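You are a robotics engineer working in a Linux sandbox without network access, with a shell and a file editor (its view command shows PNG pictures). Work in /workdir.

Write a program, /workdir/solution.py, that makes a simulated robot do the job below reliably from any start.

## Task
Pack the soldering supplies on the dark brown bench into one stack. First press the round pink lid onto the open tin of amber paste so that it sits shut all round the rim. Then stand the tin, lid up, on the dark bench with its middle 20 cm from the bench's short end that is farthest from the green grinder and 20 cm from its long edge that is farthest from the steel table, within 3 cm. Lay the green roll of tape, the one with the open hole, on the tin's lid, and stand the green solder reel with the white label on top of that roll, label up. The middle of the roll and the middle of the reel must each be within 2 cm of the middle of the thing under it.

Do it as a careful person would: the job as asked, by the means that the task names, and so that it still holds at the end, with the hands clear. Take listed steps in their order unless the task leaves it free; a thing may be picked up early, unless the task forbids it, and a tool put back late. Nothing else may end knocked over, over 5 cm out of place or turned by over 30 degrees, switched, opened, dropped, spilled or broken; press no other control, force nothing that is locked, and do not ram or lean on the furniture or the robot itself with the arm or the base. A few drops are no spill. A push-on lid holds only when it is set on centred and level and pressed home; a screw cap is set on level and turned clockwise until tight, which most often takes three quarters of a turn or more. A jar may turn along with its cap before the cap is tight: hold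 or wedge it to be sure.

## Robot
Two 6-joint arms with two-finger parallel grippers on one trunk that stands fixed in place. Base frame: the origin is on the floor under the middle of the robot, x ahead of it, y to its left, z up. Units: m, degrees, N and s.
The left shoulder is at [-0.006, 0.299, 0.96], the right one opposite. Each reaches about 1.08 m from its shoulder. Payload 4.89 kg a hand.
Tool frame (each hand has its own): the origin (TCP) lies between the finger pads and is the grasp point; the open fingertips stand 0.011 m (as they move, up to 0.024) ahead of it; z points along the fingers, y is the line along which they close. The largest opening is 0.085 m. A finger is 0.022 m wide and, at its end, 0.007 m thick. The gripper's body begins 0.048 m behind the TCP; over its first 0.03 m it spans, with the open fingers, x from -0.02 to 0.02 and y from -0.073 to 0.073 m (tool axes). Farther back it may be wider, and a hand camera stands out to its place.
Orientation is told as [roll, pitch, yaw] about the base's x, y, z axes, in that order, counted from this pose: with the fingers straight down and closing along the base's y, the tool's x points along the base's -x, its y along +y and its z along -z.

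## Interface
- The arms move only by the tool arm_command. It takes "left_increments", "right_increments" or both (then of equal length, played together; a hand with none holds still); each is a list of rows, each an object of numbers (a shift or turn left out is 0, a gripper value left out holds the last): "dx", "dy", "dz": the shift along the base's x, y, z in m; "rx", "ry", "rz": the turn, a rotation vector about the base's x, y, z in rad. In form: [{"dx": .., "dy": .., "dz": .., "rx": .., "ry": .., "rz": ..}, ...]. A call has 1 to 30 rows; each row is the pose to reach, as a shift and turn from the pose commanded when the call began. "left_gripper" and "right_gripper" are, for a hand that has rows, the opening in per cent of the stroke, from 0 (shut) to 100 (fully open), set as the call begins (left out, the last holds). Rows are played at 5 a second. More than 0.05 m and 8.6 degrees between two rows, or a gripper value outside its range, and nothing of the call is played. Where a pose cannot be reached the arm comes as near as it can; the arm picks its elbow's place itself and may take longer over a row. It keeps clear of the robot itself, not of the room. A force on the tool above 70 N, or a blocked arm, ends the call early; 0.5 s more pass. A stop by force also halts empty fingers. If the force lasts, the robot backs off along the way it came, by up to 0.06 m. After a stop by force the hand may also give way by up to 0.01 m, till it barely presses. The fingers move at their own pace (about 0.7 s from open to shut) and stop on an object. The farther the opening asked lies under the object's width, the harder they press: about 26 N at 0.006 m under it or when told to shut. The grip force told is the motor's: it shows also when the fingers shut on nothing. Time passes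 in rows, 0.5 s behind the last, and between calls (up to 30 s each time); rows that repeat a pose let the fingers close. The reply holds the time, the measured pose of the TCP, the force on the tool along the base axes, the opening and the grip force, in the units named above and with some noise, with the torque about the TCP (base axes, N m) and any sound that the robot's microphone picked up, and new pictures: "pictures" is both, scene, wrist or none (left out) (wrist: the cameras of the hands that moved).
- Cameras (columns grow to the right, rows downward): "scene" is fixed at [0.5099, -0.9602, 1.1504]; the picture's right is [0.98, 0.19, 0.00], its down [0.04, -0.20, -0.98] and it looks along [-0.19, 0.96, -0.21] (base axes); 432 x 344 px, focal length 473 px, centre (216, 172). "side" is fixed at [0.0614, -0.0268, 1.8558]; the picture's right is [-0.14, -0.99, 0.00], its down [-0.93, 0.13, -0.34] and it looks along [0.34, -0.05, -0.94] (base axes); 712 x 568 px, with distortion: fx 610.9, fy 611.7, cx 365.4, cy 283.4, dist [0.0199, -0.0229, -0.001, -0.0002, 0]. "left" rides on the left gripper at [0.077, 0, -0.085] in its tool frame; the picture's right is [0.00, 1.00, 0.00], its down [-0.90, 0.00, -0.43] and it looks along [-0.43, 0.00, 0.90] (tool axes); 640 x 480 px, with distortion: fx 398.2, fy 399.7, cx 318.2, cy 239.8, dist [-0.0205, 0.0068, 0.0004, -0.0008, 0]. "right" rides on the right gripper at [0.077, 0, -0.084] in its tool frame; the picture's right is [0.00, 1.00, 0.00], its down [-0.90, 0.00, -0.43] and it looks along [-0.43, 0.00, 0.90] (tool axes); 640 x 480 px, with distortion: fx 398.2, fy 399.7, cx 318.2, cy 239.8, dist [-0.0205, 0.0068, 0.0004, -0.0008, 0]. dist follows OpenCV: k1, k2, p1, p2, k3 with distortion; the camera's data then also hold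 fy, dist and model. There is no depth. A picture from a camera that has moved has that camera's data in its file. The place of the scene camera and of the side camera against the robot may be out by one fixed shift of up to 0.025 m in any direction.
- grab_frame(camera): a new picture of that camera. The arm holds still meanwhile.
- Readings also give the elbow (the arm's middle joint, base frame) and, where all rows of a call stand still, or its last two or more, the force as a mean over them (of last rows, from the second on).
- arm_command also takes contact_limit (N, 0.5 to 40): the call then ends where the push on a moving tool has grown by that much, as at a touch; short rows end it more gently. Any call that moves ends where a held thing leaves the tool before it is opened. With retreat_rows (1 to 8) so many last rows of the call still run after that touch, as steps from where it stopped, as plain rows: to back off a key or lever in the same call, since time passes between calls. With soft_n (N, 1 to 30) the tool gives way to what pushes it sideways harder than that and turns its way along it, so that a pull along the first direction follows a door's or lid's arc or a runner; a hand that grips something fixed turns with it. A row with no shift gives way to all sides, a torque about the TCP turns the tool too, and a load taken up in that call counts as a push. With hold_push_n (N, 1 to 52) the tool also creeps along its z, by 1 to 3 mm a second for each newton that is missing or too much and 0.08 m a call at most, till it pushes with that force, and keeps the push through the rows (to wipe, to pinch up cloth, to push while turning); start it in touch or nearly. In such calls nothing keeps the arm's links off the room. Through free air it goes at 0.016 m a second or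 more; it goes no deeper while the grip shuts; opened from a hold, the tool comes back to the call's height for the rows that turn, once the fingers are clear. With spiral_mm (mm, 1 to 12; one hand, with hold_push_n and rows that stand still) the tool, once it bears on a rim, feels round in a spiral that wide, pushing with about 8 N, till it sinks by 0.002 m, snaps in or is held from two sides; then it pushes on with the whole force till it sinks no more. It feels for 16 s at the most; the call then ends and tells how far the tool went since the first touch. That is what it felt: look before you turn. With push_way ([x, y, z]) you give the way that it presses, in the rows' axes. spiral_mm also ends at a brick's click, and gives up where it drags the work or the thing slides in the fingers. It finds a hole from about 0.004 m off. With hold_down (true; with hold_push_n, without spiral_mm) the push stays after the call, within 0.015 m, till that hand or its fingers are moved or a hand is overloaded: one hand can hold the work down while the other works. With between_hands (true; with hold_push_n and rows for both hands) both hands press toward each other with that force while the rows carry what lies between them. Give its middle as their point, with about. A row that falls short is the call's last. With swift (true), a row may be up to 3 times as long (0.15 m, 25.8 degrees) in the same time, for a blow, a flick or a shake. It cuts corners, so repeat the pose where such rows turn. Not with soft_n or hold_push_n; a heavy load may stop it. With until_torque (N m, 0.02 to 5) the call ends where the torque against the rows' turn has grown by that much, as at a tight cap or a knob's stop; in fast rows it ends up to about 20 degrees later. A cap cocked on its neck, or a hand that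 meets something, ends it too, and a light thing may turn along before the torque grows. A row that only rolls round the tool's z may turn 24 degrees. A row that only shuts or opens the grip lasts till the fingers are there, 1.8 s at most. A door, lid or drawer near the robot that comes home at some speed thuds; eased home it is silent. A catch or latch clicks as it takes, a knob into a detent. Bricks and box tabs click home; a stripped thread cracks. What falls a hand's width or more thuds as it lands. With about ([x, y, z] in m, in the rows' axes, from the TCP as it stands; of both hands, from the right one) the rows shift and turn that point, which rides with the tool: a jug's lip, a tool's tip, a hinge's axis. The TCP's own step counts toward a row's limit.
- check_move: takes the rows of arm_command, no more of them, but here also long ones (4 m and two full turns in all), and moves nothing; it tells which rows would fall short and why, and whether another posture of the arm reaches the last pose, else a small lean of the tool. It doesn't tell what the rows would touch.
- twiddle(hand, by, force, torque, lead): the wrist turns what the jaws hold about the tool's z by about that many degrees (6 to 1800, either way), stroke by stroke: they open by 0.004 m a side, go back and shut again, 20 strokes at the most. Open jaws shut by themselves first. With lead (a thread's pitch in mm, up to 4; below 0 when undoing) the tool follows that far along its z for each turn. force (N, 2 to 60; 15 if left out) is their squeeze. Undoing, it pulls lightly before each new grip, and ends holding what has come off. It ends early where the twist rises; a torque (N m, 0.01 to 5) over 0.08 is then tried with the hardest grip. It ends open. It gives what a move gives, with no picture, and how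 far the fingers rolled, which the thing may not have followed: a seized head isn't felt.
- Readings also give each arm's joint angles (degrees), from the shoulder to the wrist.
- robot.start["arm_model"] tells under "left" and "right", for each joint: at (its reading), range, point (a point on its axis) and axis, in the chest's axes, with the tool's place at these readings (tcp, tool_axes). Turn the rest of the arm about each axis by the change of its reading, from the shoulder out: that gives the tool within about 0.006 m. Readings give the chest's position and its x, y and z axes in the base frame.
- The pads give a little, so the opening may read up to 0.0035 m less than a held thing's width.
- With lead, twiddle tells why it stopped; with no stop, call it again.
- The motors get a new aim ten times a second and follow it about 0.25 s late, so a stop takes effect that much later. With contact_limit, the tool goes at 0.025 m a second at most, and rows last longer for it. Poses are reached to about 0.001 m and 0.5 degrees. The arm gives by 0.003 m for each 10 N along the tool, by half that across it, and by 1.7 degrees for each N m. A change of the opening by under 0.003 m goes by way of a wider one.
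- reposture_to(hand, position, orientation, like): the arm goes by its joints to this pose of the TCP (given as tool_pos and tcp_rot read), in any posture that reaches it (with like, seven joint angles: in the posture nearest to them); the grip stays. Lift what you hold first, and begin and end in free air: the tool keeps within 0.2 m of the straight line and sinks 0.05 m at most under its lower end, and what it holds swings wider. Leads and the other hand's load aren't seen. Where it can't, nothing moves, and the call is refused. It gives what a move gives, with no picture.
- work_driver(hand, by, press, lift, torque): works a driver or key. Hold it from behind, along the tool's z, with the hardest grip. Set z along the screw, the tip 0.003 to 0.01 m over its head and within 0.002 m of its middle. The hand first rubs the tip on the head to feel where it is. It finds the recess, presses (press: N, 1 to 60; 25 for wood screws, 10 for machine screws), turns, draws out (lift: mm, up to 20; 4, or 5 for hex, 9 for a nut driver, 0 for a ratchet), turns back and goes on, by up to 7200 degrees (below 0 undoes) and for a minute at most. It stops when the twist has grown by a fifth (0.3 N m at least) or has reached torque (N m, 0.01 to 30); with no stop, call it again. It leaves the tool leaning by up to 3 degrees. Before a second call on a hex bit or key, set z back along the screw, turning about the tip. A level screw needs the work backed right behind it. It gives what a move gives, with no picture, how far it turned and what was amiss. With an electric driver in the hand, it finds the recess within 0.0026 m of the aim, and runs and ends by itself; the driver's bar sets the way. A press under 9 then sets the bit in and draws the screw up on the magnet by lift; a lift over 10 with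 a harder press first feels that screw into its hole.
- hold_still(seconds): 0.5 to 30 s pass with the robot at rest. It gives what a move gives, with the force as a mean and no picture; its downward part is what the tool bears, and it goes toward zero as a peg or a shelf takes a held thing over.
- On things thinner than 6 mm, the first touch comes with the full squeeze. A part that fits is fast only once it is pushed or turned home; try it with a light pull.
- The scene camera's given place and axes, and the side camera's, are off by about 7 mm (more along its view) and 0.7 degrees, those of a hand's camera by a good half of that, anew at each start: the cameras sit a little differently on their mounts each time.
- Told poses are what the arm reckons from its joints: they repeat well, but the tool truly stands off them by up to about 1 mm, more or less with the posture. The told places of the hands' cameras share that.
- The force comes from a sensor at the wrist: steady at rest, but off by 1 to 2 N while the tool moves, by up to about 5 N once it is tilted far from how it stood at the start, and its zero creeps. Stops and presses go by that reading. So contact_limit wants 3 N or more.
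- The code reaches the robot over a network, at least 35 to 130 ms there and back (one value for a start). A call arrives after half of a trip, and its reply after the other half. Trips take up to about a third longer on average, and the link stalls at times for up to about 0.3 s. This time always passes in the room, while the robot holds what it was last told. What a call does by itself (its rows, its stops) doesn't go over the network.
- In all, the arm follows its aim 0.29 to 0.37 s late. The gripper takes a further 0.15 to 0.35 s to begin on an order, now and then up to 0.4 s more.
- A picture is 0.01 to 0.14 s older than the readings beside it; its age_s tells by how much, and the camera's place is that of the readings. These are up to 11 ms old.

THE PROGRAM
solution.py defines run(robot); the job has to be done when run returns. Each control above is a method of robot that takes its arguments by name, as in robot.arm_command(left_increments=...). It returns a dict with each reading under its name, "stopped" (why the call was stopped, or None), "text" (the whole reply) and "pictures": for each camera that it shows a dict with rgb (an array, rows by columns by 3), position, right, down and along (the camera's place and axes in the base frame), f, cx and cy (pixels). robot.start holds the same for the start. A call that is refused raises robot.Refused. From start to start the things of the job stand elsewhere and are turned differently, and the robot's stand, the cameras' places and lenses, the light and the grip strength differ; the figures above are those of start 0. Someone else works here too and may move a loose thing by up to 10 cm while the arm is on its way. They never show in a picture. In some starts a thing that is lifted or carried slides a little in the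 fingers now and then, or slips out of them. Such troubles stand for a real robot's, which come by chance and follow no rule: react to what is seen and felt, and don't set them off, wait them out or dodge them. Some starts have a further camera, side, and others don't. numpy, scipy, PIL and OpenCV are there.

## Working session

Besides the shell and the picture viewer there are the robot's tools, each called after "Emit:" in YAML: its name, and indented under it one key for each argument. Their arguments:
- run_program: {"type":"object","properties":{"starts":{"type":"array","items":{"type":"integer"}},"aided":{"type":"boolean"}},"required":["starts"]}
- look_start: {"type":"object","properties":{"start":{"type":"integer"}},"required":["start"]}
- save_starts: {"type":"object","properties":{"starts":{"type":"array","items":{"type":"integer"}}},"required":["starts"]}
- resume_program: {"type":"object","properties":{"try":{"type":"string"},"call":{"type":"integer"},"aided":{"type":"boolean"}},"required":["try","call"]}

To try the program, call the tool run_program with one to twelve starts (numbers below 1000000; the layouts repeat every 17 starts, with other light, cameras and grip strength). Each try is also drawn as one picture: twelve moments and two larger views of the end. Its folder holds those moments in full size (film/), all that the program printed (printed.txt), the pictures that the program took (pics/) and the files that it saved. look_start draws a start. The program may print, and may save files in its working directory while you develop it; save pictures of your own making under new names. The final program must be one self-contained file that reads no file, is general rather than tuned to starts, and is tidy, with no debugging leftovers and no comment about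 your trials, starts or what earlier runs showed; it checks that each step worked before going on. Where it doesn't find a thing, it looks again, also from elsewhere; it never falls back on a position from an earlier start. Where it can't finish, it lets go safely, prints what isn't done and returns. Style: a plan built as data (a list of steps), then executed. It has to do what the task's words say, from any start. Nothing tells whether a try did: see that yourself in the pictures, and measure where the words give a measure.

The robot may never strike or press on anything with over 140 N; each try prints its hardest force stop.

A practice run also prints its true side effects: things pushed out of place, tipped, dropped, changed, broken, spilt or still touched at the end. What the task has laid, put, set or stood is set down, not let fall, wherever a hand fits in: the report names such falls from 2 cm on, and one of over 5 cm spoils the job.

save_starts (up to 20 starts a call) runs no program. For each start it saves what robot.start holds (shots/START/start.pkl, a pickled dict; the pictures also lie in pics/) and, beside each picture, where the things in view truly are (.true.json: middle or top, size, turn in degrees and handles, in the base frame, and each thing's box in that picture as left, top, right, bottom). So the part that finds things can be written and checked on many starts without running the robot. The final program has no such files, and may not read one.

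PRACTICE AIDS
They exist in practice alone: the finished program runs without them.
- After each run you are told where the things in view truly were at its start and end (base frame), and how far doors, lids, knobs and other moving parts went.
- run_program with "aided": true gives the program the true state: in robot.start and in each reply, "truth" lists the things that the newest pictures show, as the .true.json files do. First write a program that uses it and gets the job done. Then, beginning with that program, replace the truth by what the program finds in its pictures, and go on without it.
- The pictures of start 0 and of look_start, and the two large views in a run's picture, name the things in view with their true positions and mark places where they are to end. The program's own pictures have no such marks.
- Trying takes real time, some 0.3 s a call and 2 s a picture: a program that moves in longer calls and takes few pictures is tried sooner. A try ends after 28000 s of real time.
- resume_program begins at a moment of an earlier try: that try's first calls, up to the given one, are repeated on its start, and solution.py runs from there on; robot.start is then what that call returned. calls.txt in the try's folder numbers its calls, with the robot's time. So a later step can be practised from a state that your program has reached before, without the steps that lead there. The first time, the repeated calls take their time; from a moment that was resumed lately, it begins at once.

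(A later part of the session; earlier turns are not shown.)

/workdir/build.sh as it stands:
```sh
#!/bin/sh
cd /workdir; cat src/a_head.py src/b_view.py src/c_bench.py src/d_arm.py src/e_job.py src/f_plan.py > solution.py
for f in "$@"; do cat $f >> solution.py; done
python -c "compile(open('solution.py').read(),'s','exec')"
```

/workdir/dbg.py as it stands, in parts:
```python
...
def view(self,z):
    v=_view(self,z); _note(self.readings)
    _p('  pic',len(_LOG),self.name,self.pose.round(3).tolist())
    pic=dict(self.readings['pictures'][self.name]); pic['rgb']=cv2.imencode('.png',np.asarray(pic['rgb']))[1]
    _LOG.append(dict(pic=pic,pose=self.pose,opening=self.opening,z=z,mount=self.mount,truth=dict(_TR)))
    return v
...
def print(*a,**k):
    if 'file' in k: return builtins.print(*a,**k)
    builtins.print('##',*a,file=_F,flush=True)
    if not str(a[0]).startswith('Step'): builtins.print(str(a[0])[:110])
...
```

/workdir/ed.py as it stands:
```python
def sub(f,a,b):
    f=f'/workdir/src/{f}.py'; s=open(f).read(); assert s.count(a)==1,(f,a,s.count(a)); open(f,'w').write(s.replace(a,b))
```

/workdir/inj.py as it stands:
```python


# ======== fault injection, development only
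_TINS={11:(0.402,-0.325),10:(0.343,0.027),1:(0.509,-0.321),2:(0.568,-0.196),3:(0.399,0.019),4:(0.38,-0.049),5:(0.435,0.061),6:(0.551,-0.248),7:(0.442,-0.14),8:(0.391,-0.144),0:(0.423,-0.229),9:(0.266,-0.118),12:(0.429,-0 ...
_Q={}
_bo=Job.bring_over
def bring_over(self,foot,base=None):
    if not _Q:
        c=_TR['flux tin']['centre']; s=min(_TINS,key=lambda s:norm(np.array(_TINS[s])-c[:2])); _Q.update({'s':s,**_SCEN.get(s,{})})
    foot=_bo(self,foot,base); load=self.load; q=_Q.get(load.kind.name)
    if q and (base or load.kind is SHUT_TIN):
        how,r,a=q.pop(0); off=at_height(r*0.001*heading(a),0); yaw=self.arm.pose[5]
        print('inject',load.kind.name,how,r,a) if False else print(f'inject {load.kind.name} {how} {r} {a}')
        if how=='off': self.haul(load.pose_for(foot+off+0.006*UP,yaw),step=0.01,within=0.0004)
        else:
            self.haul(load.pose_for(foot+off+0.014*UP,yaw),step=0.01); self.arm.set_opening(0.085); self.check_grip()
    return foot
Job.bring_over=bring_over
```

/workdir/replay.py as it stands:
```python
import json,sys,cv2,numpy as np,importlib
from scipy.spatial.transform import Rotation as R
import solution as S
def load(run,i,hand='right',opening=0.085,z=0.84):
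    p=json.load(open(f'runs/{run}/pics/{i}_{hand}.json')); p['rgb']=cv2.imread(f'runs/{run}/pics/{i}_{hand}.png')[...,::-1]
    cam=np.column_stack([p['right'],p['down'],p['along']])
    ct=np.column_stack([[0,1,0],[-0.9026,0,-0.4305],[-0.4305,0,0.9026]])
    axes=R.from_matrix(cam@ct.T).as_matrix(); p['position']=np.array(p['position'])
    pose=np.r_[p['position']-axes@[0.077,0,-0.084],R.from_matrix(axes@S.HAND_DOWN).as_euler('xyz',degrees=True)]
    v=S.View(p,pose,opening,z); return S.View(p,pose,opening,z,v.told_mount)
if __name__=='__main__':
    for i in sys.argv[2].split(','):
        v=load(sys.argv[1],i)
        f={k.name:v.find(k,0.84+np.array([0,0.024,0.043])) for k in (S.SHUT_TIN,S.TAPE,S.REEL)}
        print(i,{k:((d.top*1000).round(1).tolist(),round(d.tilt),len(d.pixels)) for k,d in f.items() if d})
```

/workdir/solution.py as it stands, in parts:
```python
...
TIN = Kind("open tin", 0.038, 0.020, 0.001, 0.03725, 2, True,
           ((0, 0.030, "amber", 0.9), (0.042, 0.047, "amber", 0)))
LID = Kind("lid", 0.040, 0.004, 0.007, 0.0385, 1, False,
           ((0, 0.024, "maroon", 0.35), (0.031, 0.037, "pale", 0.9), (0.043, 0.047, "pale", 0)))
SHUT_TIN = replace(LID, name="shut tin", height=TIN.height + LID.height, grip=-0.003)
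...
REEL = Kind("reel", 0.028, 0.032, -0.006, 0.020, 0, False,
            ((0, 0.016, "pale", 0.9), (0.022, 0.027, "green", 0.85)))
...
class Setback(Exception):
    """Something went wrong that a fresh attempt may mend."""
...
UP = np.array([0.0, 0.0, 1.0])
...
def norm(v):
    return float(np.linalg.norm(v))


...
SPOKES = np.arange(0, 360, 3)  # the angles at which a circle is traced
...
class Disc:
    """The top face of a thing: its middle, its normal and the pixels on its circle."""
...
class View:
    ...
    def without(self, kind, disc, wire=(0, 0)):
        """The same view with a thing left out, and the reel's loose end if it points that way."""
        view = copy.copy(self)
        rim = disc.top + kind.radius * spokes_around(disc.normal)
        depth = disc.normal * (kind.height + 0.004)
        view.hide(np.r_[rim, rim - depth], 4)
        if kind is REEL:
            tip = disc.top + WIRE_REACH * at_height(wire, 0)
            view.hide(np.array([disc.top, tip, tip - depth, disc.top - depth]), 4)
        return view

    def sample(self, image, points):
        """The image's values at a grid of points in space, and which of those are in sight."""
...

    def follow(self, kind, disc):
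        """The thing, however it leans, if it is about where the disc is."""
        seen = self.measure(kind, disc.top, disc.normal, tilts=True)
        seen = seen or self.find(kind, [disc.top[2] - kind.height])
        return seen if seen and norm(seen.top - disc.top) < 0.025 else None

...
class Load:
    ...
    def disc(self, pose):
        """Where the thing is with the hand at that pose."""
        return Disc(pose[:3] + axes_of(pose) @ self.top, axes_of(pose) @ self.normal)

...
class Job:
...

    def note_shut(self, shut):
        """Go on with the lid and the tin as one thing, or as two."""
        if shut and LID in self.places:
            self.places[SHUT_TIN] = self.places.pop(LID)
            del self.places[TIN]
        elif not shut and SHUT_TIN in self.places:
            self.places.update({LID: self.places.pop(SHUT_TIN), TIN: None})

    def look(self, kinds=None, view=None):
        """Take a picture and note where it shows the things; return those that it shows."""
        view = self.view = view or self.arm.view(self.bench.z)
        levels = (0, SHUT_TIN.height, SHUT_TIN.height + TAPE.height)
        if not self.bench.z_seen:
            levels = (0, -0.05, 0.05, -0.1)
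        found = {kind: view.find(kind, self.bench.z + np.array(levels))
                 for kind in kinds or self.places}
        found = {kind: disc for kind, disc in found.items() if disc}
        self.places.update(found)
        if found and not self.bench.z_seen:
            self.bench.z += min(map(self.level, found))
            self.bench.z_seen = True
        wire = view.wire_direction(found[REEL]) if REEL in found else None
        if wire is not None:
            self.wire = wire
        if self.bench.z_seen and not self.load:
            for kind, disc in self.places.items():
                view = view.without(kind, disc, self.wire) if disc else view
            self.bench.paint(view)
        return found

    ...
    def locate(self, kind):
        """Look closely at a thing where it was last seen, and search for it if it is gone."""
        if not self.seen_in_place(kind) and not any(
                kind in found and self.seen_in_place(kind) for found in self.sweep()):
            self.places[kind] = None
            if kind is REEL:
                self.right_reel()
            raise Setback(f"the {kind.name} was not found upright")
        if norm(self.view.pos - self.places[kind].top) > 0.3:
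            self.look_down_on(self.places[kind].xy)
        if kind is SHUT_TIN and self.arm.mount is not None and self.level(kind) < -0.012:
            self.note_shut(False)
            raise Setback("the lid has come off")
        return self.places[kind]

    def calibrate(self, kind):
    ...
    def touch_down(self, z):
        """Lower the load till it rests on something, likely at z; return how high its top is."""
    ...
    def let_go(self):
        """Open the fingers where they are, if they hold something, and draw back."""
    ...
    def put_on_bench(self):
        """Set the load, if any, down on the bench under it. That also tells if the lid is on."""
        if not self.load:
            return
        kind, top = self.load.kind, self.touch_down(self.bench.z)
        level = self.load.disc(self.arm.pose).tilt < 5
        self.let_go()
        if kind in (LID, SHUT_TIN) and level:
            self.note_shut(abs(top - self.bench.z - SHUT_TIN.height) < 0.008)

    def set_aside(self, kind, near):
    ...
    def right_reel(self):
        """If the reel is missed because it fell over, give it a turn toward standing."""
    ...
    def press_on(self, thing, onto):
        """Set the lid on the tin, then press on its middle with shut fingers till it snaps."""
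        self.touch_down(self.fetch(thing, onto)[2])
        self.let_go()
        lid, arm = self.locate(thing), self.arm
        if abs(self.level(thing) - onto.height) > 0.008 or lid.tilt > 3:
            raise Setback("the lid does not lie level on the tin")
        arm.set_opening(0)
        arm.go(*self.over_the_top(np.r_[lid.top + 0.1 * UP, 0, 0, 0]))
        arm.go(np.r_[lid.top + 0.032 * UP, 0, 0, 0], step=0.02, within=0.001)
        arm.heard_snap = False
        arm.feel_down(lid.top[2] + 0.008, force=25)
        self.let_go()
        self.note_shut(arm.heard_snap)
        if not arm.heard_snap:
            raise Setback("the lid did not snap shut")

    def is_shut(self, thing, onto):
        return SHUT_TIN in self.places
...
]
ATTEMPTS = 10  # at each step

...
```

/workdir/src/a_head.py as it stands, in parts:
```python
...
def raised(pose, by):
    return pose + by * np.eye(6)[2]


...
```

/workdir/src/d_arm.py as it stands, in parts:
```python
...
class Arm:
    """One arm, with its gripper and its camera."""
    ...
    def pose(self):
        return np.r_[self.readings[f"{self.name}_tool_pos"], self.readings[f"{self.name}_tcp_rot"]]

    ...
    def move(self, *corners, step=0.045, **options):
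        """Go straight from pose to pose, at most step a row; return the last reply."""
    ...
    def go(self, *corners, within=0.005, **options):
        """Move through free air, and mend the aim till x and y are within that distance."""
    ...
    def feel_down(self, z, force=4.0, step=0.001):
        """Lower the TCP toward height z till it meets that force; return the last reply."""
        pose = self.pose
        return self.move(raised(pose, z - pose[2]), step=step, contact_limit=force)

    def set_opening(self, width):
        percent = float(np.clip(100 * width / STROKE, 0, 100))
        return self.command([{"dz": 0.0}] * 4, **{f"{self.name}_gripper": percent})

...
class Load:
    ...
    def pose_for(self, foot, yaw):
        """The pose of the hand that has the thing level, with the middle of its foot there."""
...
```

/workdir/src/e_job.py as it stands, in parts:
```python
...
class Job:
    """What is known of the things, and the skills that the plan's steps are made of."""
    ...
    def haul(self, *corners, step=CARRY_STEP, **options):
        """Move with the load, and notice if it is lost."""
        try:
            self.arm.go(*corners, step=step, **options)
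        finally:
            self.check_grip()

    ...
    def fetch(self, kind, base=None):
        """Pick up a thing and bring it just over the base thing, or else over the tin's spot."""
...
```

```bash
cd /workdir && python - <<'E'
from ed import sub
sub('b_view','''    def follow(self, kind, disc):''','''    def shows_well(self, disc):
        """Whether there is enough of a thing to go by: a short arc far to the side misleads."""
        off = disc.top - self.pos
        return len(disc.pixels) > len(SPOKES) / 2 or norm(off[:2]) < abs(off[2]) / 2

    def follow(self, kind, disc):''')
sub('e_job','''found = {kind: disc for kind, disc in found.items() if disc}''','''found = {kind: disc for kind, disc in found.items() if disc and view.shows_well(disc)}''')
sub('e_job','''    def note_shut(self, shut):
        """Go on with the lid and the tin as one thing, or as two."""
        if shut and LID in self.places:
            self.places[SHUT_TIN] = self.places.pop(LID)
            del self.places[TIN]
        elif not shut and SHUT_TIN in self.places:
            self.places.update({LID: self.places.pop(SHUT_TIN), TIN: None})
''','''    def note_shut(self):
        """Go on with the lid and the tin as one thing."""
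        self.places[SHUT_TIN] = self.places.pop(LID)
        del self.places[TIN]
''')
sub('e_job','''            if kind is REEL:
                self.right_reel()
            raise Setback(f"the {kind.name} was not found upright")
''','''            if kind is REEL:
                self.right_reel()
            if kind is TIN:
                self.seek_tin_under_lid()
            raise Setback(f"the {kind.name} is not to be seen standing")
''')
sub('e_job','''            self.note_shut(False)
            raise Setback("the lid has come off")
        return self.places[kind]
''','''            self.places.update({LID: self.places.pop(SHUT_TIN), TIN: None})
            raise Setback("the lid has come off")
        return self.places[kind]

    def seek_tin_under_lid(self):
        lid = self.locate(LID)
        if abs(self.level(LID) - TIN.height) < 0.008:
            self.places[TIN] = Disc(lid.top - LID.height * UP, UP)
''')
sub('e_job','''        kind, top = self.load.kind, self.touch_down(self.bench.z)
        level = self.load.disc(self.arm.pose).tilt < 5
        self.let_go()
        if kind in (LID, SHUT_TIN) and level:
            self.note_shut(abs(top - self.bench.z - SHUT_TIN.height) < 0.008)
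''','''        kind, top = self.load.kind, self.touch_down(self.bench.z)
        level = self.load.disc(self.arm.pose).tilt < 5
        self.let_go()
        if kind is LID and level and abs(top - self.bench.z - SHUT_TIN.height) < 0.008:
            self.note_shut()
''')
sub('e_job','''"""Set the load, if any, down on the bench under it. That also tells if the lid is on."""''','''"""Set the load, if any, down on the bench. A lid that has the tin on it touches early."""''')
sub('e_job','''        self.note_shut(arm.heard_snap)
        if not arm.heard_snap:
            raise Setback("the lid did not snap shut")
''','''        if not arm.heard_snap:
            raise Setback("the lid did not snap shut")
        self.note_shut()
''')
sub('f_plan','ATTEMPTS = 10','ATTEMPTS = 15')
E
./build.sh; grep -n "note_shut" solution.py dbg.py inj.py; awk 'length>100' solution.py; python replay.py 028_start131 257; tail -30 dbg.py
```

```text
solution.py:677:    def note_shut(self):
solution.py:1056:            self.note_shut()
solution.py:1180:        self.note_shut()
257 {'tape': ([400.8, -150.5, 880.0], 0, 120), 'reel': ([417.0, 65.4, 858.2], 0, 42)}
            if n=='calibrate': _p('   mount',_mm(self.arm.mount),'bench',self.bench.z)
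            return r
        return g
    setattr(Job,_n,_w(getattr(Job,_n),_n))
_route=Job.route
def route(self,pose):
    r=_route(self,pose); _p('   route foot heights',np.round((r[:,2]-self.bench.z-self.load.kind.height-self.load.top[2])*1000).astype(int).tolist())
    cv2.imwrite(f'heights_{len(_LOG):03d}.png',(self.heights(self.load.kind)*3000).clip(0,255).astype(np.uint8)[::-1,::-1]); return r
Job.route=route
_run=run
import builtins
def print(*a,**k):
    if 'file' in k: return builtins.print(*a,**k)
    builtins.print('##',*a,file=_F,flush=True)
    if not str(a[0]).startswith('Step'): builtins.print(str(a[0])[:110])
def run(robot):
    try: _run(robot)
    finally: pickle.dump(_LOG,open('log.pkl','wb'))
_fo=View.follow
def follow(self,kind,disc):
    s=_fo(self,kind,disc); _p('   follow',kind.name,s and (len(s.pixels),round(s.tilt,1),_mm(s.top-disc.top))); return s
View.follow=follow
_gp=View.green_patch
def green_patch(self,z):
    r=_gp(self,z); _p('   patch',r and (_mm(r[0]),_mm(r[1]),round(float(r[2]))),_TR.get('solder reel',{}).get('centre')); return r
View.green_patch=green_patch
_to=Job.turn_over
def turn_over(self,kind,xy,yaws,pitch,end):
    print('turn over '+kind.name); _p('  ',_mm(xy),list(yaws[:3]),pitch,end,self.wire); _to(self,kind,xy,yaws,pitch,end)
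Job.turn_over=turn_over
```

```bash
cd /workdir && cat > inj2.py <<'E'


_ns=Job.note_shut; _once=[]
def note_shut(self):
    _ns(self)
    c=_TR['flux tin']['centre']
    if not _once and (abs(c[1]-0.061)<0.005 or abs(c[1]+0.248)<0.005):
        _once.append(1); print('inject wrong belief'); self.places.update({LID: self.places.pop(SHUT_TIN), TIN: None})
Job.note_shut=note_shut
E
./build.sh dbg.py inj2.py
```

```text
(no output)
```

Emit:
run_program:
  starts: [138,131,5,6]
  aided: true

```text
start 138: the program ran to its end; ended at 270 s after 211 calls; force stops 0; side effects: none; picture: runs/031_start138/film.png
truly, at the start (base frame, m): flux tin middle [0.568, -0.196, 0.85], turned -144.0 degrees; side bench top [0.45, -0.02, 0.84], turned 90.0 degrees; insulating tape middle [0.349, -0.071, 0.849], turned 166.0 degrees; flux tin lid middle [0.35, 0.037, 0.842], turned 90.0 degrees; solder reel middle [0.426, 0.092, 0.856], turned 90.0 degrees; power supply plug middle [0.72, -0.15, 0.88], turned -180.0 degrees; power supply cord middle [0.637, 0.227, 0.852]; tape measure middle [0.35, 0.217, 0.873], turned 90.0 degrees; soldering station plug middle [0.86, -0.15, 0.88], turned -180.0 degrees
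truly, at the end (base frame, m): flux tin middle [0.447, -0.149, 0.85], turned -154.0 degrees; side bench top [0.45, -0.02, 0.84], turned 90.0 degrees; insulating tape middle [0.448, -0.15, 0.873], turned -75.0 degrees; flux tin lid middle [0.447, -0.149, 0.862], turned 164.0 degrees; solder reel middle [0.444, -0.162, 0.899], turned -107.0 degrees
The stack is done.

start 131: the program ran to its end; ended at 301 s after 238 calls; force stops 0; side effects: none; picture: runs/031_start131/film.png
truly, at the start (base frame, m): flux tin middle [0.429, -0.154, 0.85], turned 166.0 degrees; side bench top [0.4, -0.02, 0.84], turned 90.0 degrees; insulating tape middle [0.42, -0.279, 0.849], turned -101.0 degrees; flux tin lid middle [0.3, -0.025, 0.842], turned 90.0 degrees; solder reel middle [0.422, 0.172, 0.856], turned 90.0 degrees; power supply cord middle [0.587, 0.227, 0.852]; power supply plug middle [0.67, -0.15, 0.88], turned -180.0 degrees; tape measure middle [0.3, 0.155, 0.873], turned 90.0 degrees; soldering station plug middle [0.81, -0.15, 0.88], turned 180.0 degrees
truly, at the end (base frame, m): flux tin middle [0.399, -0.149, 0.85], turned 166.0 degrees; side bench top [0.4, -0.02, 0.84], turned 90.0 degrees; insulating tape middle [0.399, -0.149, 0.873], turned -171.0 degrees; flux tin lid middle [0.399, -0.149, 0.862], turned -3.0 degrees; solder reel middle [0.392, -0.159, 0.899], turned -123.0 degrees
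Setback: the lid slipped out of the fingers
The stack is done.

start 5: the program ran to its end; ended at 351 s after 280 calls; force stops 0; side effects: none; picture: runs/031_start5/film.png
truly, at the start (base frame, m): flux tin middle [0.435, 0.061, 0.85], turned 172.0 degrees; side bench top [0.4, -0.02, 0.84], turned 90.0 degrees; insulating tape middle [0.322, -0.048, 0.849], turned 77.0 degrees; flux tin lid middle [0.264, 0.13, 0.842], turned 90.0 degrees; solder reel middle [0.332, 0.08, 0.856], turned 90.0 degrees; power supply plug middle [0.67, -0.15, 0.88], turned -180.0 degrees; power supply cord middle [0.587, 0.227, 0.852]; soldering station plug middle [0.81, -0.15, 0.88], turned 180.0 degrees; soldering station cord middle [0.802, 0.378, 0.854]; tape measure middle [0.264, 0.31, 0.873], turned 90.0 degrees; cap of the green capped pen middle [0.962, 0.427, 1.0], turned 11.0 degrees
truly, at the end (base frame, m): flux tin middle [0.398, -0.149, 0.85], turned -159.0 degrees; side bench top [0.4, -0.02, 0.84], turned 90.0 degrees; insulating tape middle [0.398, -0.15, 0.873], turned -169.0 degrees; flux tin lid middle [0.398, -0.149, 0.862], turned -130.0 degrees; solder reel middle [0.396, -0.162, 0.899], turned -98.0 degrees
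inject wrong belief
Setback: the open tin is not to be seen standing
Setback: the open tin is not where it was
The stack is done.

start 6: the program ran to its end; ended at 356 s after 286 calls; force stops 0; side effects: none; picture: runs/031_start6/film.png
truly, at the start (base frame, m): flux tin middle [0.551, -0.248, 0.85], turned 1.0 degrees; side bench top [0.45, -0.07, 0.84], turned 90.0 degrees; insulating tape middle [0.356, -0.276, 0.849], turned 14.0 degrees; flux tin lid middle [0.35, -0.091, 0.842], turned 90.0 degrees; solder reel middle [0.494, 0.071, 0.856], turned 90.0 degrees; tape measure middle [0.35, 0.089, 0.873], turned 90.0 degrees; power supply cord middle [0.637, 0.177, 0.852]; power supply plug middle [0.72, -0.2, 0.88], turned -180.0 degrees
truly, at the end (base frame, m): flux tin middle [0.451, -0.2, 0.85], turned -14.0 degrees; side bench top [0.45, -0.07, 0.84], turned 90.0 degrees; insulating tape middle [0.451, -0.2, 0.873], turned -106.0 degrees; flux tin lid middle [0.451, -0.2, 0.862], turned -170.0 degrees; solder reel middle [0.444, -0.209, 0.899], turned -125.0 degrees
inject wrong belief
Setback: the open tin is not to be seen standing
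Setback: the open tin is not where it was
The stack is done.
```

```bash
cd /workdir && python - <<'E'
from ed import sub
sub('e_job','''        self.haul(load.pose_for(foot + 0.008 * UP, yaw), step=0.005, contact_limit=6)
        self.check_load()
        self.haul(load.pose_for(foot + 0.006 * UP, yaw), step=0.003,
                  within=0.0004 if load.kind is LID else 0.0015)
''','''        # A load that has slid in the fingers may touch early; the look after it makes up for that.
        self.arm.move(load.pose_for(foot + 0.008 * UP, yaw), step=0.005, contact_limit=6)
        self.check_load()
        self.haul(load.pose_for(foot + 0.006 * UP, yaw), step=0.003, contact_limit=6,
                  within=0.0004 if load.kind is LID else 0.0015)
''')
E
cat > inj2.py <<'E'


_c2=Job.check_load; _seen=Counter()
def check_load(self):
    v=_c2(self); k=self.load.kind; _seen[k]+=1
    if _seen[k]==1 and k is not LID:
        print('inject false estimate '+k.name); self.load.top=self.load.top-[0,0,0.012]
    return v
Job.check_load=check_load
E
./build.sh dbg.py inj2.py
```

```text
(no output)
```

Emit:
run_program:
  starts: [138,3,9]
  aided: true

```text
start 138: the program ran to its end; ended at 341 s after 268 calls; force stops 0; side effects: none; picture: runs/032_start138/film.png
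truly, at the start (base frame, m): flux tin middle [0.568, -0.196, 0.85], turned -144.0 degrees; side bench top [0.45, -0.02, 0.84], turned 90.0 degrees; insulating tape middle [0.349, -0.071, 0.849], turned 166.0 degrees; flux tin lid middle [0.35, 0.037, 0.842], turned 90.0 degrees; solder reel middle [0.426, 0.092, 0.856], turned 90.0 degrees; power supply plug middle [0.72, -0.15, 0.88], turned -180.0 degrees; power supply cord middle [0.637, 0.227, 0.852]; tape measure middle [0.35, 0.217, 0.873], turned 90.0 degrees; soldering station plug middle [0.86, -0.15, 0.88], turned -180.0 degrees
truly, at the end (base frame, m): flux tin middle [0.447, -0.151, 0.85], turned -154.0 degrees; side bench top [0.45, -0.02, 0.84], turned 90.0 degrees; insulating tape middle [0.447, -0.151, 0.873], turned -75.0 degrees; flux tin lid middle [0.447, -0.151, 0.862], turned 119.0 degrees; solder reel middle [0.442, -0.163, 0.899], turned -109.0 degrees
Setback: the lid slipped out of the fingers
Setback: the lid slipped out of the fingers
inject false estimate shut tin
inject false estimate tape
inject false estimate reel
The stack is done.

start 3: the program ran to its end; ended at 296 s after 235 calls; force stops 0; side effects: none; picture: runs/032_start3/film.png
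truly, at the start (base frame, m): flux tin middle [0.399, 0.019, 0.85], turned 96.0 degrees; side bench top [0.4, -0.02, 0.84], turned 90.0 degrees; insulating tape middle [0.255, -0.031, 0.849], turned -14.0 degrees; flux tin lid middle [0.3, 0.087, 0.842], turned 90.0 degrees; solder reel middle [0.448, 0.208, 0.856], turned 90.0 degrees; power supply plug middle [0.67, -0.15, 0.88], turned -180.0 degrees; soldering station plug middle [0.81, -0.15, 0.88], turned 180.0 degrees; power supply cord middle [0.587, 0.227, 0.852]; grinder plug middle [0.95, -0.15, 0.88], turned -180.0 degrees; tape measure middle [0.3, 0.267, 0.873], turned 90.0 degrees; soldering station cord middle [0.802, 0.378, 0.854]
truly, at the end (base frame, m): flux tin middle [0.398, -0.15, 0.85], turned 170.0 degrees; side bench top [0.4, -0.02, 0.84], turned 90.0 degrees; insulating tape middle [0.398, -0.151, 0.875], turned 105.0 degrees; flux tin lid middle [0.398, -0.15, 0.863], turned -81.0 degrees; solder reel middle [0.39, -0.161, 0.9], turned -126.0 degrees
Setback: the lid did not snap shut
Setback: the open tin is not where it was
inject false estimate shut tin
inject false estimate tape
inject false estimate reel
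The stack is done.

start 9: the program ran to its end; ended at 316 s after 254 calls; force stops 0; side effects: none; picture: runs/032_start9/film.png
truly, at the start (base frame, m): flux tin middle [0.266, -0.118, 0.85], turned 62.0 degrees; side bench top [0.4, -0.02, 0.84], turned 90.0 degrees; insulating tape middle [0.473, -0.261, 0.849], turned 141.0 degrees; flux tin lid middle [0.3, -0.004, 0.842], turned 90.0 degrees; solder reel middle [0.368, 0.222, 0.856], turned 90.0 degrees; power supply cord middle [0.587, 0.227, 0.852]; power supply plug middle [0.67, -0.15, 0.88], turned -180.0 degrees; soldering station plug middle [0.81, -0.15, 0.88], turned -180.0 degrees; tape measure middle [0.3, 0.176, 0.873], turned 90.0 degrees; soldering station cord middle [0.802, 0.378, 0.854]; grinder cord middle [0.98, 0.007, 0.857]
truly, at the end (base frame, m): flux tin middle [0.4, -0.152, 0.85], turned -178.0 degrees; side bench top [0.4, -0.02, 0.84], turned 90.0 degrees; insulating tape middle [0.4, -0.152, 0.873], turned 98.0 degrees; flux tin lid middle [0.4, -0.152, 0.862], turned -100.0 degrees; solder reel middle [0.396, -0.143, 0.899], turned 120.0 degrees
inject false estimate shut tin
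inject false estimate tape
Setback: the right arm was stopped: stopped in row 2 (right hand): the force on the tool changed by as much as
inject false estimate reel
The stack is done.
```

```bash
cd /workdir && grep -n "" runs/032_start3/trace.txt | awk '/pick_up/{f=1} f' | head -52 | cut -c1-200 | grep -v "route foot\|  pic"; echo; grep -n "" runs/032_start9/trace.txt | awk '/inject false estimate tape/{f=1} f' | head -24 | cut -c1-200 | grep -v "route foot\|  pic"; echo;  grep -B7 "slipped" runs/032_start138/trace.txt | cut -c1-200
```

```text
50:pick_up ['lid']
51:    t 43.8 4 {'right_gripper': 100.0} [0.4309, 0.0184, 1.0103, 0.1, 25.0, 0.1] F [-0.3, 0.8, -0.5] w 0.085 0.1  
52:    t 45.6 4 {} [0.3018, 0.0862, 0.9525, -0.2, 0.1, -0.1] F [0.0, -0.2, 0.3] w 0.085 0.1  
54:   saw {'open tin': ([398.9, 19.5, 860.4], 0, [-0.1, 0.5, 0.4]), 'lid': ([299.4, 87.7, 844.2], 0, [-0.6, 0.7, 0.2]), 'tape': ([255.0, -31.0, 858.7], 0, [0.0, 0.0, -0.3])} bench 0.8399 1.6
55:    t 48.6 1 {} [0.2993, 0.0872, 0.9411, 0.2, 0.2, 0.0] F [0.5, 0.2, 0.4] w 0.085 0.0  
56:    t 51.7 12 {'contact_limit': 10} [0.2996, 0.0877, 0.8813, -0.1, -0.3, 0.0] F [-0.1, 0.5, 0.5] w 0.085 0.0  
57:straddle ['lid', 0.8512]
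58:    t 53.5 6 {'contact_limit': 4.0} [0.299, 0.088, 0.8594, -0.1, -0.3, 0.0] F [0.1, 0.0, 0.1] w 0.085 0.1  
59:    t 56.5 16 {'contact_limit': 4.0} [0.2992, 0.088, 0.8513, 0.0, -0.3, 0.0] F [0.0, 0.0, 0.8] w 0.085 0.1 stopped in row 12 (right hand): the force on the tool change 
60:    t 57.4 1 {} [0.2991, 0.0881, 0.8521, -0.1, -0.3, 0.0] F [0.2, 0.2, -0.1] w 0.085 0.0  
62:   follow lid (102, 0.1, [1.8, -0.5, -2.0])
63:    t 59.5 4 {'right_gripper': 83.52941176470588} [0.2989, 0.088, 0.8539, 0.0, -0.2, 0.0] F [-0.5, -1.4, 5.2] w 0.0796 20.0  
64:    t 60.9 4 {} [0.299, 0.0882, 0.8639, 0.0, -0.3, 0.0] F [-0.1, 0.1, -0.5] w 0.0796 20.3  
65:   load [-2.0, -0.0, 9.9] [-0.2, -0.1]
66:bring_over [[0.3989, 0.0195, 0.8604], 'open tin']
68:    t 67.5 20 {} [0.3672, 0.0871, 0.8937, 0.1, -0.2, 115.1] F [-0.3, 0.0, -0.4] w 0.0796 19.1  
70:   follow lid (92, 0.1, [0.3, -0.1, -1.4])
71:   load [-1.8, -0.3, 11.3] [-0.2, 0.1]
72:   saw {'open tin': ([399.1, 19.4, 860.4], 0, [0.1, 0.4, 0.4])} bench 0.8399 1.0
74:    t 71.4 5 {} [0.3998, 0.018, 0.8955, 0.0, -0.3, 115.0] F [-0.2, 0.8, -0.3] w 0.0796 19.3  
75:    t 72.7 3 {'contact_limit': 6} [0.3997, 0.0175, 0.8835, 0.1, -0.2, 115.0] F [0.0, 0.2, 0.1] w 0.0796 19.2  
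77:   follow lid (85, 0.3, [-0.0, -0.3, 0.3])
78:   load [-1.5, -0.1, 11.0] [-0.5, 0.2]
79:    t 73.7 1 {'contact_limit': 6} [0.3999, 0.0178, 0.8815, 0.0, -0.2, 115.0] F [0.1, 0.2, 0.2] w 0.0796 19.6  
80:touch_down [0.8604]
81:    t 76.3 30 {'contact_limit': 4.0} [0.4, 0.0179, 0.8751, 0.0, -0.2, 115.0] F [0.0, 0.1, 1.2] w 0.0796 19.2 stopped in row 10 (right hand): the force on the tool change 
82:let_go []
83:    t 78.2 4 {'right_gripper': 100.0} [0.4, 0.0179, 0.8751, 0.0, -0.2, 115.0] F [0.1, 0.4, 0.3] w 0.085 0.1  ['heard: snap']
84:    t 79.9 5 {} [0.4, 0.0179, 0.8948, 0.0, -0.2, 115.0] F [-0.2, 0.3, -0.1] w 0.085 0.2  
85:    t 81.2 3 {} [0.3997, 0.0178, 0.9748, 0.0, -0.3, 115.0] F [0.0, 0.4, -0.5] w 0.085 0.1  
86:locate ['lid']
87:    t 85.3 17 {} [0.4317, 0.0193, 1.0109, -0.1, 25.1, -0.1] F [-0.1, 1.4, -0.7] w 0.085 0.1  
89:   saw {'lid': ([399.6, 18.5, 866.3], 0, [-0.4, 0.5, 1.3]), 'tape': ([254.9, -30.6, 859.2], 0, [-0.1, 0.4, 0.2])} bench 0.8399 1.5
90:    t 89.2 4 {'right_gripper': 0.0} [0.4318, 0.0192, 1.0109, 0.0, 25.1, 0.0] F [0.1, 1.4, -0.5] w 0.0 17.9  
91:    t 90.7 4 {} [0.3992, 0.0183, 0.9664, 0.1, -0.2, 0.0] F [-0.2, 0.5, 0.4] w 0.0 18.4  
92:    t 92.2 4 {} [0.3997, 0.0188, 0.8983, -0.1, 0.0, 0.0] F [-0.2, -0.1, -0.1] w 0.0 18.4  
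93:    t 97.1 24 {'contact_limit': 25} [0.4002, 0.0191, 0.8891, 0.1, -0.3, 0.0] F [0.7, 0.3, 2.4] w 0.0 14.8 stopped in row 22 (right hand): the force on the tool change 
94:let_go []
95:    t 98.8 5 {} [0.3992, 0.0191, 0.9088, 0.1, 0.2, 0.0] F [0.0, 0.3, -0.1] w 0.0 18.9  
96:    t 100.0 3 {} [0.3998, 0.0187, 0.9885, 0.1, 0.2, 0.0] F [-0.1, 0.3, -0.5] w 0.0 17.7  
97:    t 102.5 4 {'right_gripper': 99.99999999999999} [0.3995, 0.0186, 0.9886, 0.0, 0.3, 0.0] F [-0.1, 0.0, 0.1] w 0.085 0.1  
98:## Setback: the lid did not snap shut
99:## Step: press the lid onto the tin
100:locate ['lid']
101:    t 104.3 4 {} [0.4312, 0.0183, 1.0103, 0.2, 24.8, 0.2] F [-0.3, 0.9, -1.2] w 0.085 0.0  

181:## inject false estimate tape
182:   saw {'shut tin': ([400.6, -151.2, 864.0], 0, [-0.4, -0.2, 0.0])} bench 0.8393 0.9
184:    t 187.5 5 {} [0.4005, -0.1516, 0.8894, -0.4, 0.3, -45.0] F [0.2, -0.3, 0.3] w 0.0609 34.4  
185:    t 188.8 2 {'contact_limit': 6} [0.4019, -0.1513, 0.8856, -0.3, 0.3, -45.0] F [0.2, -0.2, 0.8] w 0.0609 34.1 stopped in row 2 (right hand): the force on the tool changed 
187:   follow tape (68, 12.9, [-1.5, 1.8, -5.0])
188:   load [2.8, -0.1, -4.1] [11.6, -6.3]
189:    t 190.2 2 {'contact_limit': 6} [0.4015, -0.1511, 0.8872, -3.0, 5.9, -45.0] F [0.8, 0.0, 2.0] w 0.0609 33.6 stopped in row 2 (right hand): the force on the tool changed 
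190:## Setback: the right arm was stopped: stopped in row 2 (right hand): the force on the tool changed by as much as was asked; the commanded pose now lies on the row's line, as far along as the tool
192:    t 194.0 9 {} [0.5135, -0.1237, 0.8929, -3.4, 6.1, -45.5] F [-0.7, 0.0, -0.2] w 0.0609 33.9  
193:touch_down [0.8393]
194:    t 200.7 30 {'contact_limit': 4.0} [0.514, -0.1234, 0.8633, -3.3, 6.1, -45.5] F [0.1, 0.0, 1.5] w 0.0609 33.6  
195:    t 202.1 30 {'contact_limit': 4.0} [0.5136, -0.1234, 0.8633, -3.4, 6.1, -45.5] F [0.0, -0.1, 1.7] w 0.0609 33.6 stopped in row 4 (right hand): the force on the tool changed 
196:    t 203.4 30 {'contact_limit': 4.0} [0.5138, -0.1233, 0.8633, -3.4, 6.1, -45.5] F [-0.5, -0.3, 1.7] w 0.0609 33.0 stopped in row 4 (right hand): the force on the tool changed 
197:let_go []
198:    t 205.7 4 {'right_gripper': 90.4705882352941} [0.5139, -0.1243, 0.8636, -3.4, 6.1, -45.5] F [-0.4, 0.0, 0.2] w 0.0768 0.0  
199:    t 207.4 5 {} [0.5154, -0.125, 0.8838, -3.3, 6.1, -45.5] F [-0.6, 0.1, -0.1] w 0.0768 0.0  
200:    t 208.7 3 {} [0.5249, -0.1276, 0.9624, -3.3, 6.1, -45.5] F [-0.3, -0.1, 0.2] w 0.0768 0.0  
201:    t 210.6 4 {'right_gripper': 99.99999999999999} [0.5248, -0.1275, 0.9624, -3.3, 6.1, -45.5] F [-0.1, -0.2, 0.1] w 0.0853 0.2  
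202:    t 212.9 8 {} [0.4327, -0.1502, 1.0095, -0.2, 24.9, 0.3] F [0.5, 0.1, -0.6] w 0.0853 0.1  
204:   saw {'tape': ([513.6, -122.5, 858.7], 0, [1.6, -0.5, -0.3]), 'shut tin': ([400.8, -152.6, 864.9], 0, [0.8, -0.6, 0.9])} bench 0.8393 0.7

   follow lid (95, 1.1, [0.7, 0.0, -0.4])
    t 64.5 4 {'right_gripper': 83.52941176470588} [0.3476, 0.0382, 0.8531, -0.1, 0.1, 24.9] F [-1.1, -1.9, 5.0] w 0.0788 17.1  
    t 66.1 4 {} [0.3476, 0.0384, 0.8632, 0.0, 0.1, 24.9] F [0.7, -0.5, -0.1] w 0.0788 16.7  
   load [-1.1, -0.0, 8.9] [-0.8, 0.8]
bring_over [[0.5681, -0.1953, 0.8594], 'open tin']
   route foot heights [40, 40, 40, 40, 40, 40, 40, 40, 40, 40, 40, 40, 40, 40, 40]
    t 70.3 16 {} [0.4084, -0.013, 0.8919, 0.2, -0.4, 51.7] F [0.3, -0.4, 0.4] w 0.0705 0.1 stopped in row 9 (right hand): the held thing left the tool; 
## Setback: the lid slipped out of the fingers
--
    t 108.2 14 {} [0.5541, -0.1195, 0.8918, 1.3, -0.2, 99.7] F [0.2, 0.3, -0.3] w 0.0793 17.1  
  pic 19 right [0.554, -0.12, 0.892, 1.3, -0.2, 99.7]
   follow lid (86, 1.1, [-0.6, 0.5, -2.6])
   load [-0.6, 0.4, 11.2] [-0.2, 0.2]
   saw {'open tin': ([567.4, -195.6, 859.2], 0, [-0.6, 0.4, -0.8])} bench 0.8392 1.2
   route foot heights [40, 40, 40, 40, 40]
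    t 112.6 5 {} [0.5675, -0.1943, 0.8948, 0.4, -0.8, 100.2] F [-0.2, 0.1, -0.4] w 0.0705 0.1 stopped in row 5 (right hand): the held thing left the tool; 
## Setback: the lid slipped out of the fingers
```

```bash
cd /workdir && grep -n " 7[3-9]\.[0-9] s" runs/032_start3/calls.txt; cat > /tmp/tail.py <<'E'


import time
def run(robot):
    arm=Arm(robot,'right',dict(robot.start))
    def show(tag):
        r=robot.grab_frame(camera='right')
        print(tag,arm.pose[2],arm.opening,arm.readings['right_finger_force'],arm.readings['right_force'],arm.heard_snap,[(t['centre'],t['tilt'],t['foot_top_z']) for t in r['truth'] if 'lid' in t['name']])
    for n in range(14):
        arm.set_opening(0.085); show('open')
        if arm.heard_snap: print(arm.readings['text']); break
        arm.set_opening(0.071); show('shut')
        if arm.heard_snap: print(arm.readings['text']); break
        arm.move(raised(arm.pose,0.004),step=0.002); arm.feel_down(arm.pose[2]-0.012)
E
./build.sh /tmp/tail.py
```

```text
74:74 73.7 s arm_command
75:75 76.3 s arm_command
76:76 78.2 s arm_command
77:77 79.9 s arm_command
```

Emit:
resume_program:
  try: "032_start3"
  call: 75
  aided: true

```text
start 3: the program ran to its end; ended at 78 s after 2 calls; force stops 0; side effects: none; picture: runs/033_start3/film.png
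truly, at the start (base frame, m): flux tin middle [0.399, 0.019, 0.85], turned 96.0 degrees; side bench top [0.4, -0.02, 0.84], turned 90.0 degrees; insulating tape middle [0.255, -0.031, 0.849], turned -14.0 degrees; flux tin lid middle [0.3, 0.087, 0.842], turned 90.0 degrees; solder reel middle [0.448, 0.208, 0.856], turned 90.0 degrees; power supply plug middle [0.67, -0.15, 0.88], turned -180.0 degrees; soldering station plug middle [0.81, -0.15, 0.88], turned 180.0 degrees; power supply cord middle [0.587, 0.227, 0.852]; grinder plug middle [0.95, -0.15, 0.88], turned -180.0 degrees; tape measure middle [0.3, 0.267, 0.873], turned 90.0 degrees; soldering station cord middle [0.802, 0.378, 0.854]
truly, at the end (base frame, m): flux tin middle [0.4, 0.018, 0.85], turned 96.0 degrees; side bench top [0.4, -0.02, 0.84], turned 90.0 degrees; insulating tape middle [0.255, -0.031, 0.849], turned -14.0 degrees; flux tin lid middle [0.4, 0.018, 0.863], turned -155.0 degrees; solder reel middle [0.448, 0.208, 0.856], turned 90.0 degrees; tape measure middle [0.3, 0.267, 0.873], turned 90.0 degrees; power supply cord middle [0.587, 0.227, 0.852]; power supply plug middle [0.67, -0.15, 0.88], turned -180.0 degrees; soldering station plug middle [0.81, -0.15, 0.88], turned 180.0 degrees
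open 0.8752 0.085 0.1 [0.1, 0.4, 0.3] True [([0.4, 0.018, 0.863], 0, [0.861, 0.865])]
time: 78.2
left_tool_pos: [0.45, 0.4497, 1.3002]
left_tcp_rot: [0.0, -0.1, 0.0]
left_force: [0.2, 0.0, 0.7]
left_mean force: [0.15, -0.06, 0.69]
left_moment: [0.02, 0.03, -0.01]
left_grip_width: 0.085
left_finger_force: 0.0
left_joint angles: [-24.4, -11.9, 0.0, 76.8, 65.0, 90.0, -24.4]
left_elbow: [-0.0169, 0.3771, 1.3759]
right_tool_pos: [0.4001, 0.0177, 0.8752]
right_tcp_rot: [0.0, -0.2, 115.0]
right_force: [0.1, 0.4, 0.3]
right_mean force: [0.09, 0.17, 0.34]
right_moment: [-0.06, 0.01, 0.01]
right_grip_width: 0.085
right_finger_force: 0.1
right_joint angles: [38.1, 18.2, 0.0, 110.8, 129.0, 89.8, -76.9]
right_elbow: [0.1599, -0.3331, 1.3642]
right joints allow a turn about the tool's z of: [250.0, -90.0]
chest position: [0.0001, 0.0001, 0.9602]
chest axes: [[1.0, 0.0, 0.0], [0.0, 1.0, 0.0], [0.0, 0.0, 1.0]]
heard: snap
```

```bash
cd /workdir && cat > /tmp/tail.py <<'E'


import time
def run(robot):
    arm=Arm(robot,'right',dict(robot.start))
    def show(tag):
        r=robot.grab_frame(camera='right')
        print(tag,arm.pose[2],arm.opening,arm.readings['right_finger_force'],arm.readings['right_force'],arm.heard_snap,[(t['centre'],t['tilt'],t['foot_top_z']) for t in r['truth'] if 'lid' in t['name']])
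    time.sleep(0.337)
    for n in range(10):
        arm.set_opening(0.085); show('open')
        if arm.heard_snap: break
        arm.set_opening(0.071); show('shut')
        if arm.heard_snap: break
        arm.move(raised(arm.pose,0.004),step=0.002); arm.feel_down(arm.pose[2]-0.012)
E
./build.sh /tmp/tail.py
```

```text
(no output)
```

Emit:
resume_program:
  try: "032_start3"
  call: 75
  aided: true

```text
start 3: the program ran to its end; ended at 93 s after 14 calls; force stops 0; side effects: none; picture: runs/034_start3/film.png
truly, at the start (base frame, m): flux tin middle [0.399, 0.019, 0.85], turned 96.0 degrees; side bench top [0.4, -0.02, 0.84], turned 90.0 degrees; insulating tape middle [0.255, -0.031, 0.849], turned -14.0 degrees; flux tin lid middle [0.3, 0.087, 0.842], turned 90.0 degrees; solder reel middle [0.448, 0.208, 0.856], turned 90.0 degrees; power supply plug middle [0.67, -0.15, 0.88], turned -180.0 degrees; soldering station plug middle [0.81, -0.15, 0.88], turned 180.0 degrees; power supply cord middle [0.587, 0.227, 0.852]; grinder plug middle [0.95, -0.15, 0.88], turned -180.0 degrees; tape measure middle [0.3, 0.267, 0.873], turned 90.0 degrees; soldering station cord middle [0.802, 0.378, 0.854]
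truly, at the end (base frame, m): flux tin middle [0.4, 0.018, 0.85], turned 96.0 degrees; side bench top [0.4, -0.02, 0.84], turned 90.0 degrees; insulating tape middle [0.255, -0.031, 0.849], turned -14.0 degrees; flux tin lid middle [0.4, 0.018, 0.863], turned -155.0 degrees; solder reel middle [0.448, 0.208, 0.856], turned 90.0 degrees; tape measure middle [0.3, 0.267, 0.873], turned 90.0 degrees; power supply cord middle [0.587, 0.227, 0.852]; power supply plug middle [0.67, -0.15, 0.88], turned -180.0 degrees; soldering station plug middle [0.81, -0.15, 0.88], turned 180.0 degrees
open 0.8752 0.085 0.1 [0.1, 0.0, 0.3] False [([0.4, 0.018, 0.863], 0, [0.861, 0.865])]
shut 0.8756 0.0796 19.7 [-0.1, 0.1, 0.1] False [([0.4, 0.018, 0.863], 0, [0.861, 0.865])]
open 0.8756 0.085 0.0 [0.0, 0.3, -0.1] False [([0.4, 0.018, 0.863], 0, [0.861, 0.865])]
shut 0.876 0.0796 19.5 [0.3, 0.4, -0.3] False [([0.4, 0.018, 0.863], 0, [0.861, 0.865])]
open 0.8761 0.085 0.1 [-0.5, 0.4, 0.0] True [([0.4, 0.018, 0.863], 0, [0.861, 0.865])]
```

```bash
cd /workdir && cat > /tmp/tail.py <<'E'


import time
def run(robot):
    arm=Arm(robot,'right',dict(robot.start))
    def show(tag):
        r=robot.grab_frame(camera='right')
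        print(tag,arm.pose[2],arm.opening,arm.readings['right_finger_force'],arm.readings['right_force'][2],arm.heard_snap,'snap' in r['text'],[(t['centre'],t['foot_top_z']) for t in r['truth'] if 'flux' in t['name']]); arm.heard_snap=False
    show('before'); time.sleep(0.2)
    arm.set_opening(0.085); show('open')
    robot.hold_still(seconds=2); show('still')
    arm.set_opening(0.071); show('shut')
    arm.move(raised(arm.pose,0.008),step=0.002); show('up')
    arm.feel_down(arm.pose[2]-0.014); show('down')
    arm.feel_down(arm.pose[2]-0.008,force=20,step=0.0005); show('pressed')
    arm.set_opening(0.085); show('open')
E
./build.sh /tmp/tail.py
```

```text
(no output)
```

Emit:
resume_program:
  try: "032_start3"
  call: 75
  aided: true

```text
start 3: the program ran to its end; ended at 94 s after 15 calls; force stops 0; side effects: none; picture: runs/035_start3/film.png
truly, at the start (base frame, m): flux tin middle [0.399, 0.019, 0.85], turned 96.0 degrees; side bench top [0.4, -0.02, 0.84], turned 90.0 degrees; insulating tape middle [0.255, -0.031, 0.849], turned -14.0 degrees; flux tin lid middle [0.3, 0.087, 0.842], turned 90.0 degrees; solder reel middle [0.448, 0.208, 0.856], turned 90.0 degrees; power supply plug middle [0.67, -0.15, 0.88], turned -180.0 degrees; soldering station plug middle [0.81, -0.15, 0.88], turned 180.0 degrees; power supply cord middle [0.587, 0.227, 0.852]; grinder plug middle [0.95, -0.15, 0.88], turned -180.0 degrees; tape measure middle [0.3, 0.267, 0.873], turned 90.0 degrees; soldering station cord middle [0.802, 0.378, 0.854]
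truly, at the end (base frame, m): flux tin middle [0.4, 0.018, 0.85], turned 96.0 degrees; side bench top [0.4, -0.02, 0.84], turned 90.0 degrees; insulating tape middle [0.255, -0.031, 0.849], turned -14.0 degrees; flux tin lid middle [0.4, 0.018, 0.863], turned -155.0 degrees; solder reel middle [0.448, 0.208, 0.856], turned 90.0 degrees; tape measure middle [0.3, 0.267, 0.873], turned 90.0 degrees; power supply cord middle [0.587, 0.227, 0.852]; power supply plug middle [0.67, -0.15, 0.88], turned -180.0 degrees; soldering station plug middle [0.81, -0.15, 0.88], turned 180.0 degrees
before 0.8752 0.0796 19.9 1.2 False False [([0.4, 0.018, 0.85], [0.84, 0.86]), ([0.4, 0.018, 0.863], [0.861, 0.865])]
open 0.8752 0.085 0.0 0.2 False False [([0.4, 0.018, 0.85], [0.84, 0.86]), ([0.4, 0.018, 0.863], [0.861, 0.865])]
still 0.8752 0.085 0.0 0.2 False False [([0.4, 0.018, 0.85], [0.84, 0.86]), ([0.4, 0.018, 0.863], [0.861, 0.865])]
shut 0.8756 0.0796 19.6 0.4 False False [([0.4, 0.018, 0.85], [0.84, 0.86]), ([0.4, 0.018, 0.863], [0.861, 0.865])]
up 0.8826 0.0796 19.8 -0.5 False False [([0.4, 0.018, 0.85], [0.84, 0.86]), ([0.4, 0.018, 0.87], [0.868, 0.872])]
down 0.8755 0.0796 19.5 0.6 False False [([0.4, 0.018, 0.85], [0.84, 0.86]), ([0.4, 0.018, 0.863], [0.861, 0.865])]
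pressed 0.8727 0.0796 20.3 12.7 False False [([0.4, 0.018, 0.85], [0.84, 0.86]), ([0.4, 0.019, 0.863], [0.861, 0.865])]
open 0.8728 0.085 0.1 -0.1 False False [([0.4, 0.018, 0.85], [0.84, 0.86]), ([0.4, 0.018, 0.863], [0.861, 0.865])]
```

```bash
cd /workdir && python - <<'E'
from ed import sub
sub('e_job','''        self.touch_down(self.fetch(thing, onto)[2])
        self.let_go()
        lid, arm = self.locate(thing), self.arm
''','''        rim, arm = self.fetch(thing, onto), self.arm
        arm.heard_snap = False
        self.touch_down(rim[2])
        self.let_go()
        lid = self.locate(thing)
''')
sub('e_job','''        arm.heard_snap = False
        arm.feel_down(lid.top[2] + 0.008, force=25)
''','''        arm.feel_down(lid.top[2] + 0.008, force=25)
''')
E
sed -n '/def press_on/,/def is_shut/p' src/e_job.py
cat > /tmp/tail.py <<'E'


import time
def run(robot):
    job=Job(robot); job.arm,job.idle=job.idle,job.arm; job.bench.z=0.84; arm=job.arm
    def show(tag):
        r=robot.grab_frame(camera='right')
        print(tag,arm.pose[2],arm.opening,arm.readings['right_force'][2],arm.heard_snap,'snap' in r['text'],[(t['centre'],t['foot_top_z']) for t in r['truth'] if 'flux' in t['name']]); arm.heard_snap=False
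    show('before'); time.sleep(0.2)
    job.let_go(); show('open')
    top=np.array([0.4,0.018,0.866])
    arm.set_opening(0); arm.go(np.r_[top+0.1*UP,0,0,0]); arm.go(np.r_[top+0.032*UP,0,0,0],step=0.02,within=0.001)
    arm.feel_down(top[2]+0.008,force=25); show('pressed'); job.let_go(); show('end')
E
./build.sh /tmp/tail.py
```

```text
    def press_on(self, thing, onto):
        """Set the lid on the tin, then press on its middle with shut fingers till it snaps."""
        rim, arm = self.fetch(thing, onto), self.arm
        arm.heard_snap = False
        self.touch_down(rim[2])
        self.let_go()
        lid = self.locate(thing)
        if abs(self.level(thing) - onto.height) > 0.008 or lid.tilt > 3:
            raise Setback("the lid does not lie level on the tin")
        arm.set_opening(0)
        arm.go(*self.over_the_top(np.r_[lid.top + 0.1 * UP, 0, 0, 0]))
        arm.go(np.r_[lid.top + 0.032 * UP, 0, 0, 0], step=0.02, within=0.001)
        arm.feel_down(lid.top[2] + 0.008, force=25)
        self.let_go()
        if not arm.heard_snap:
            raise Setback("the lid did not snap shut")
        self.note_shut()

    def is_shut(self, thing, onto):
```

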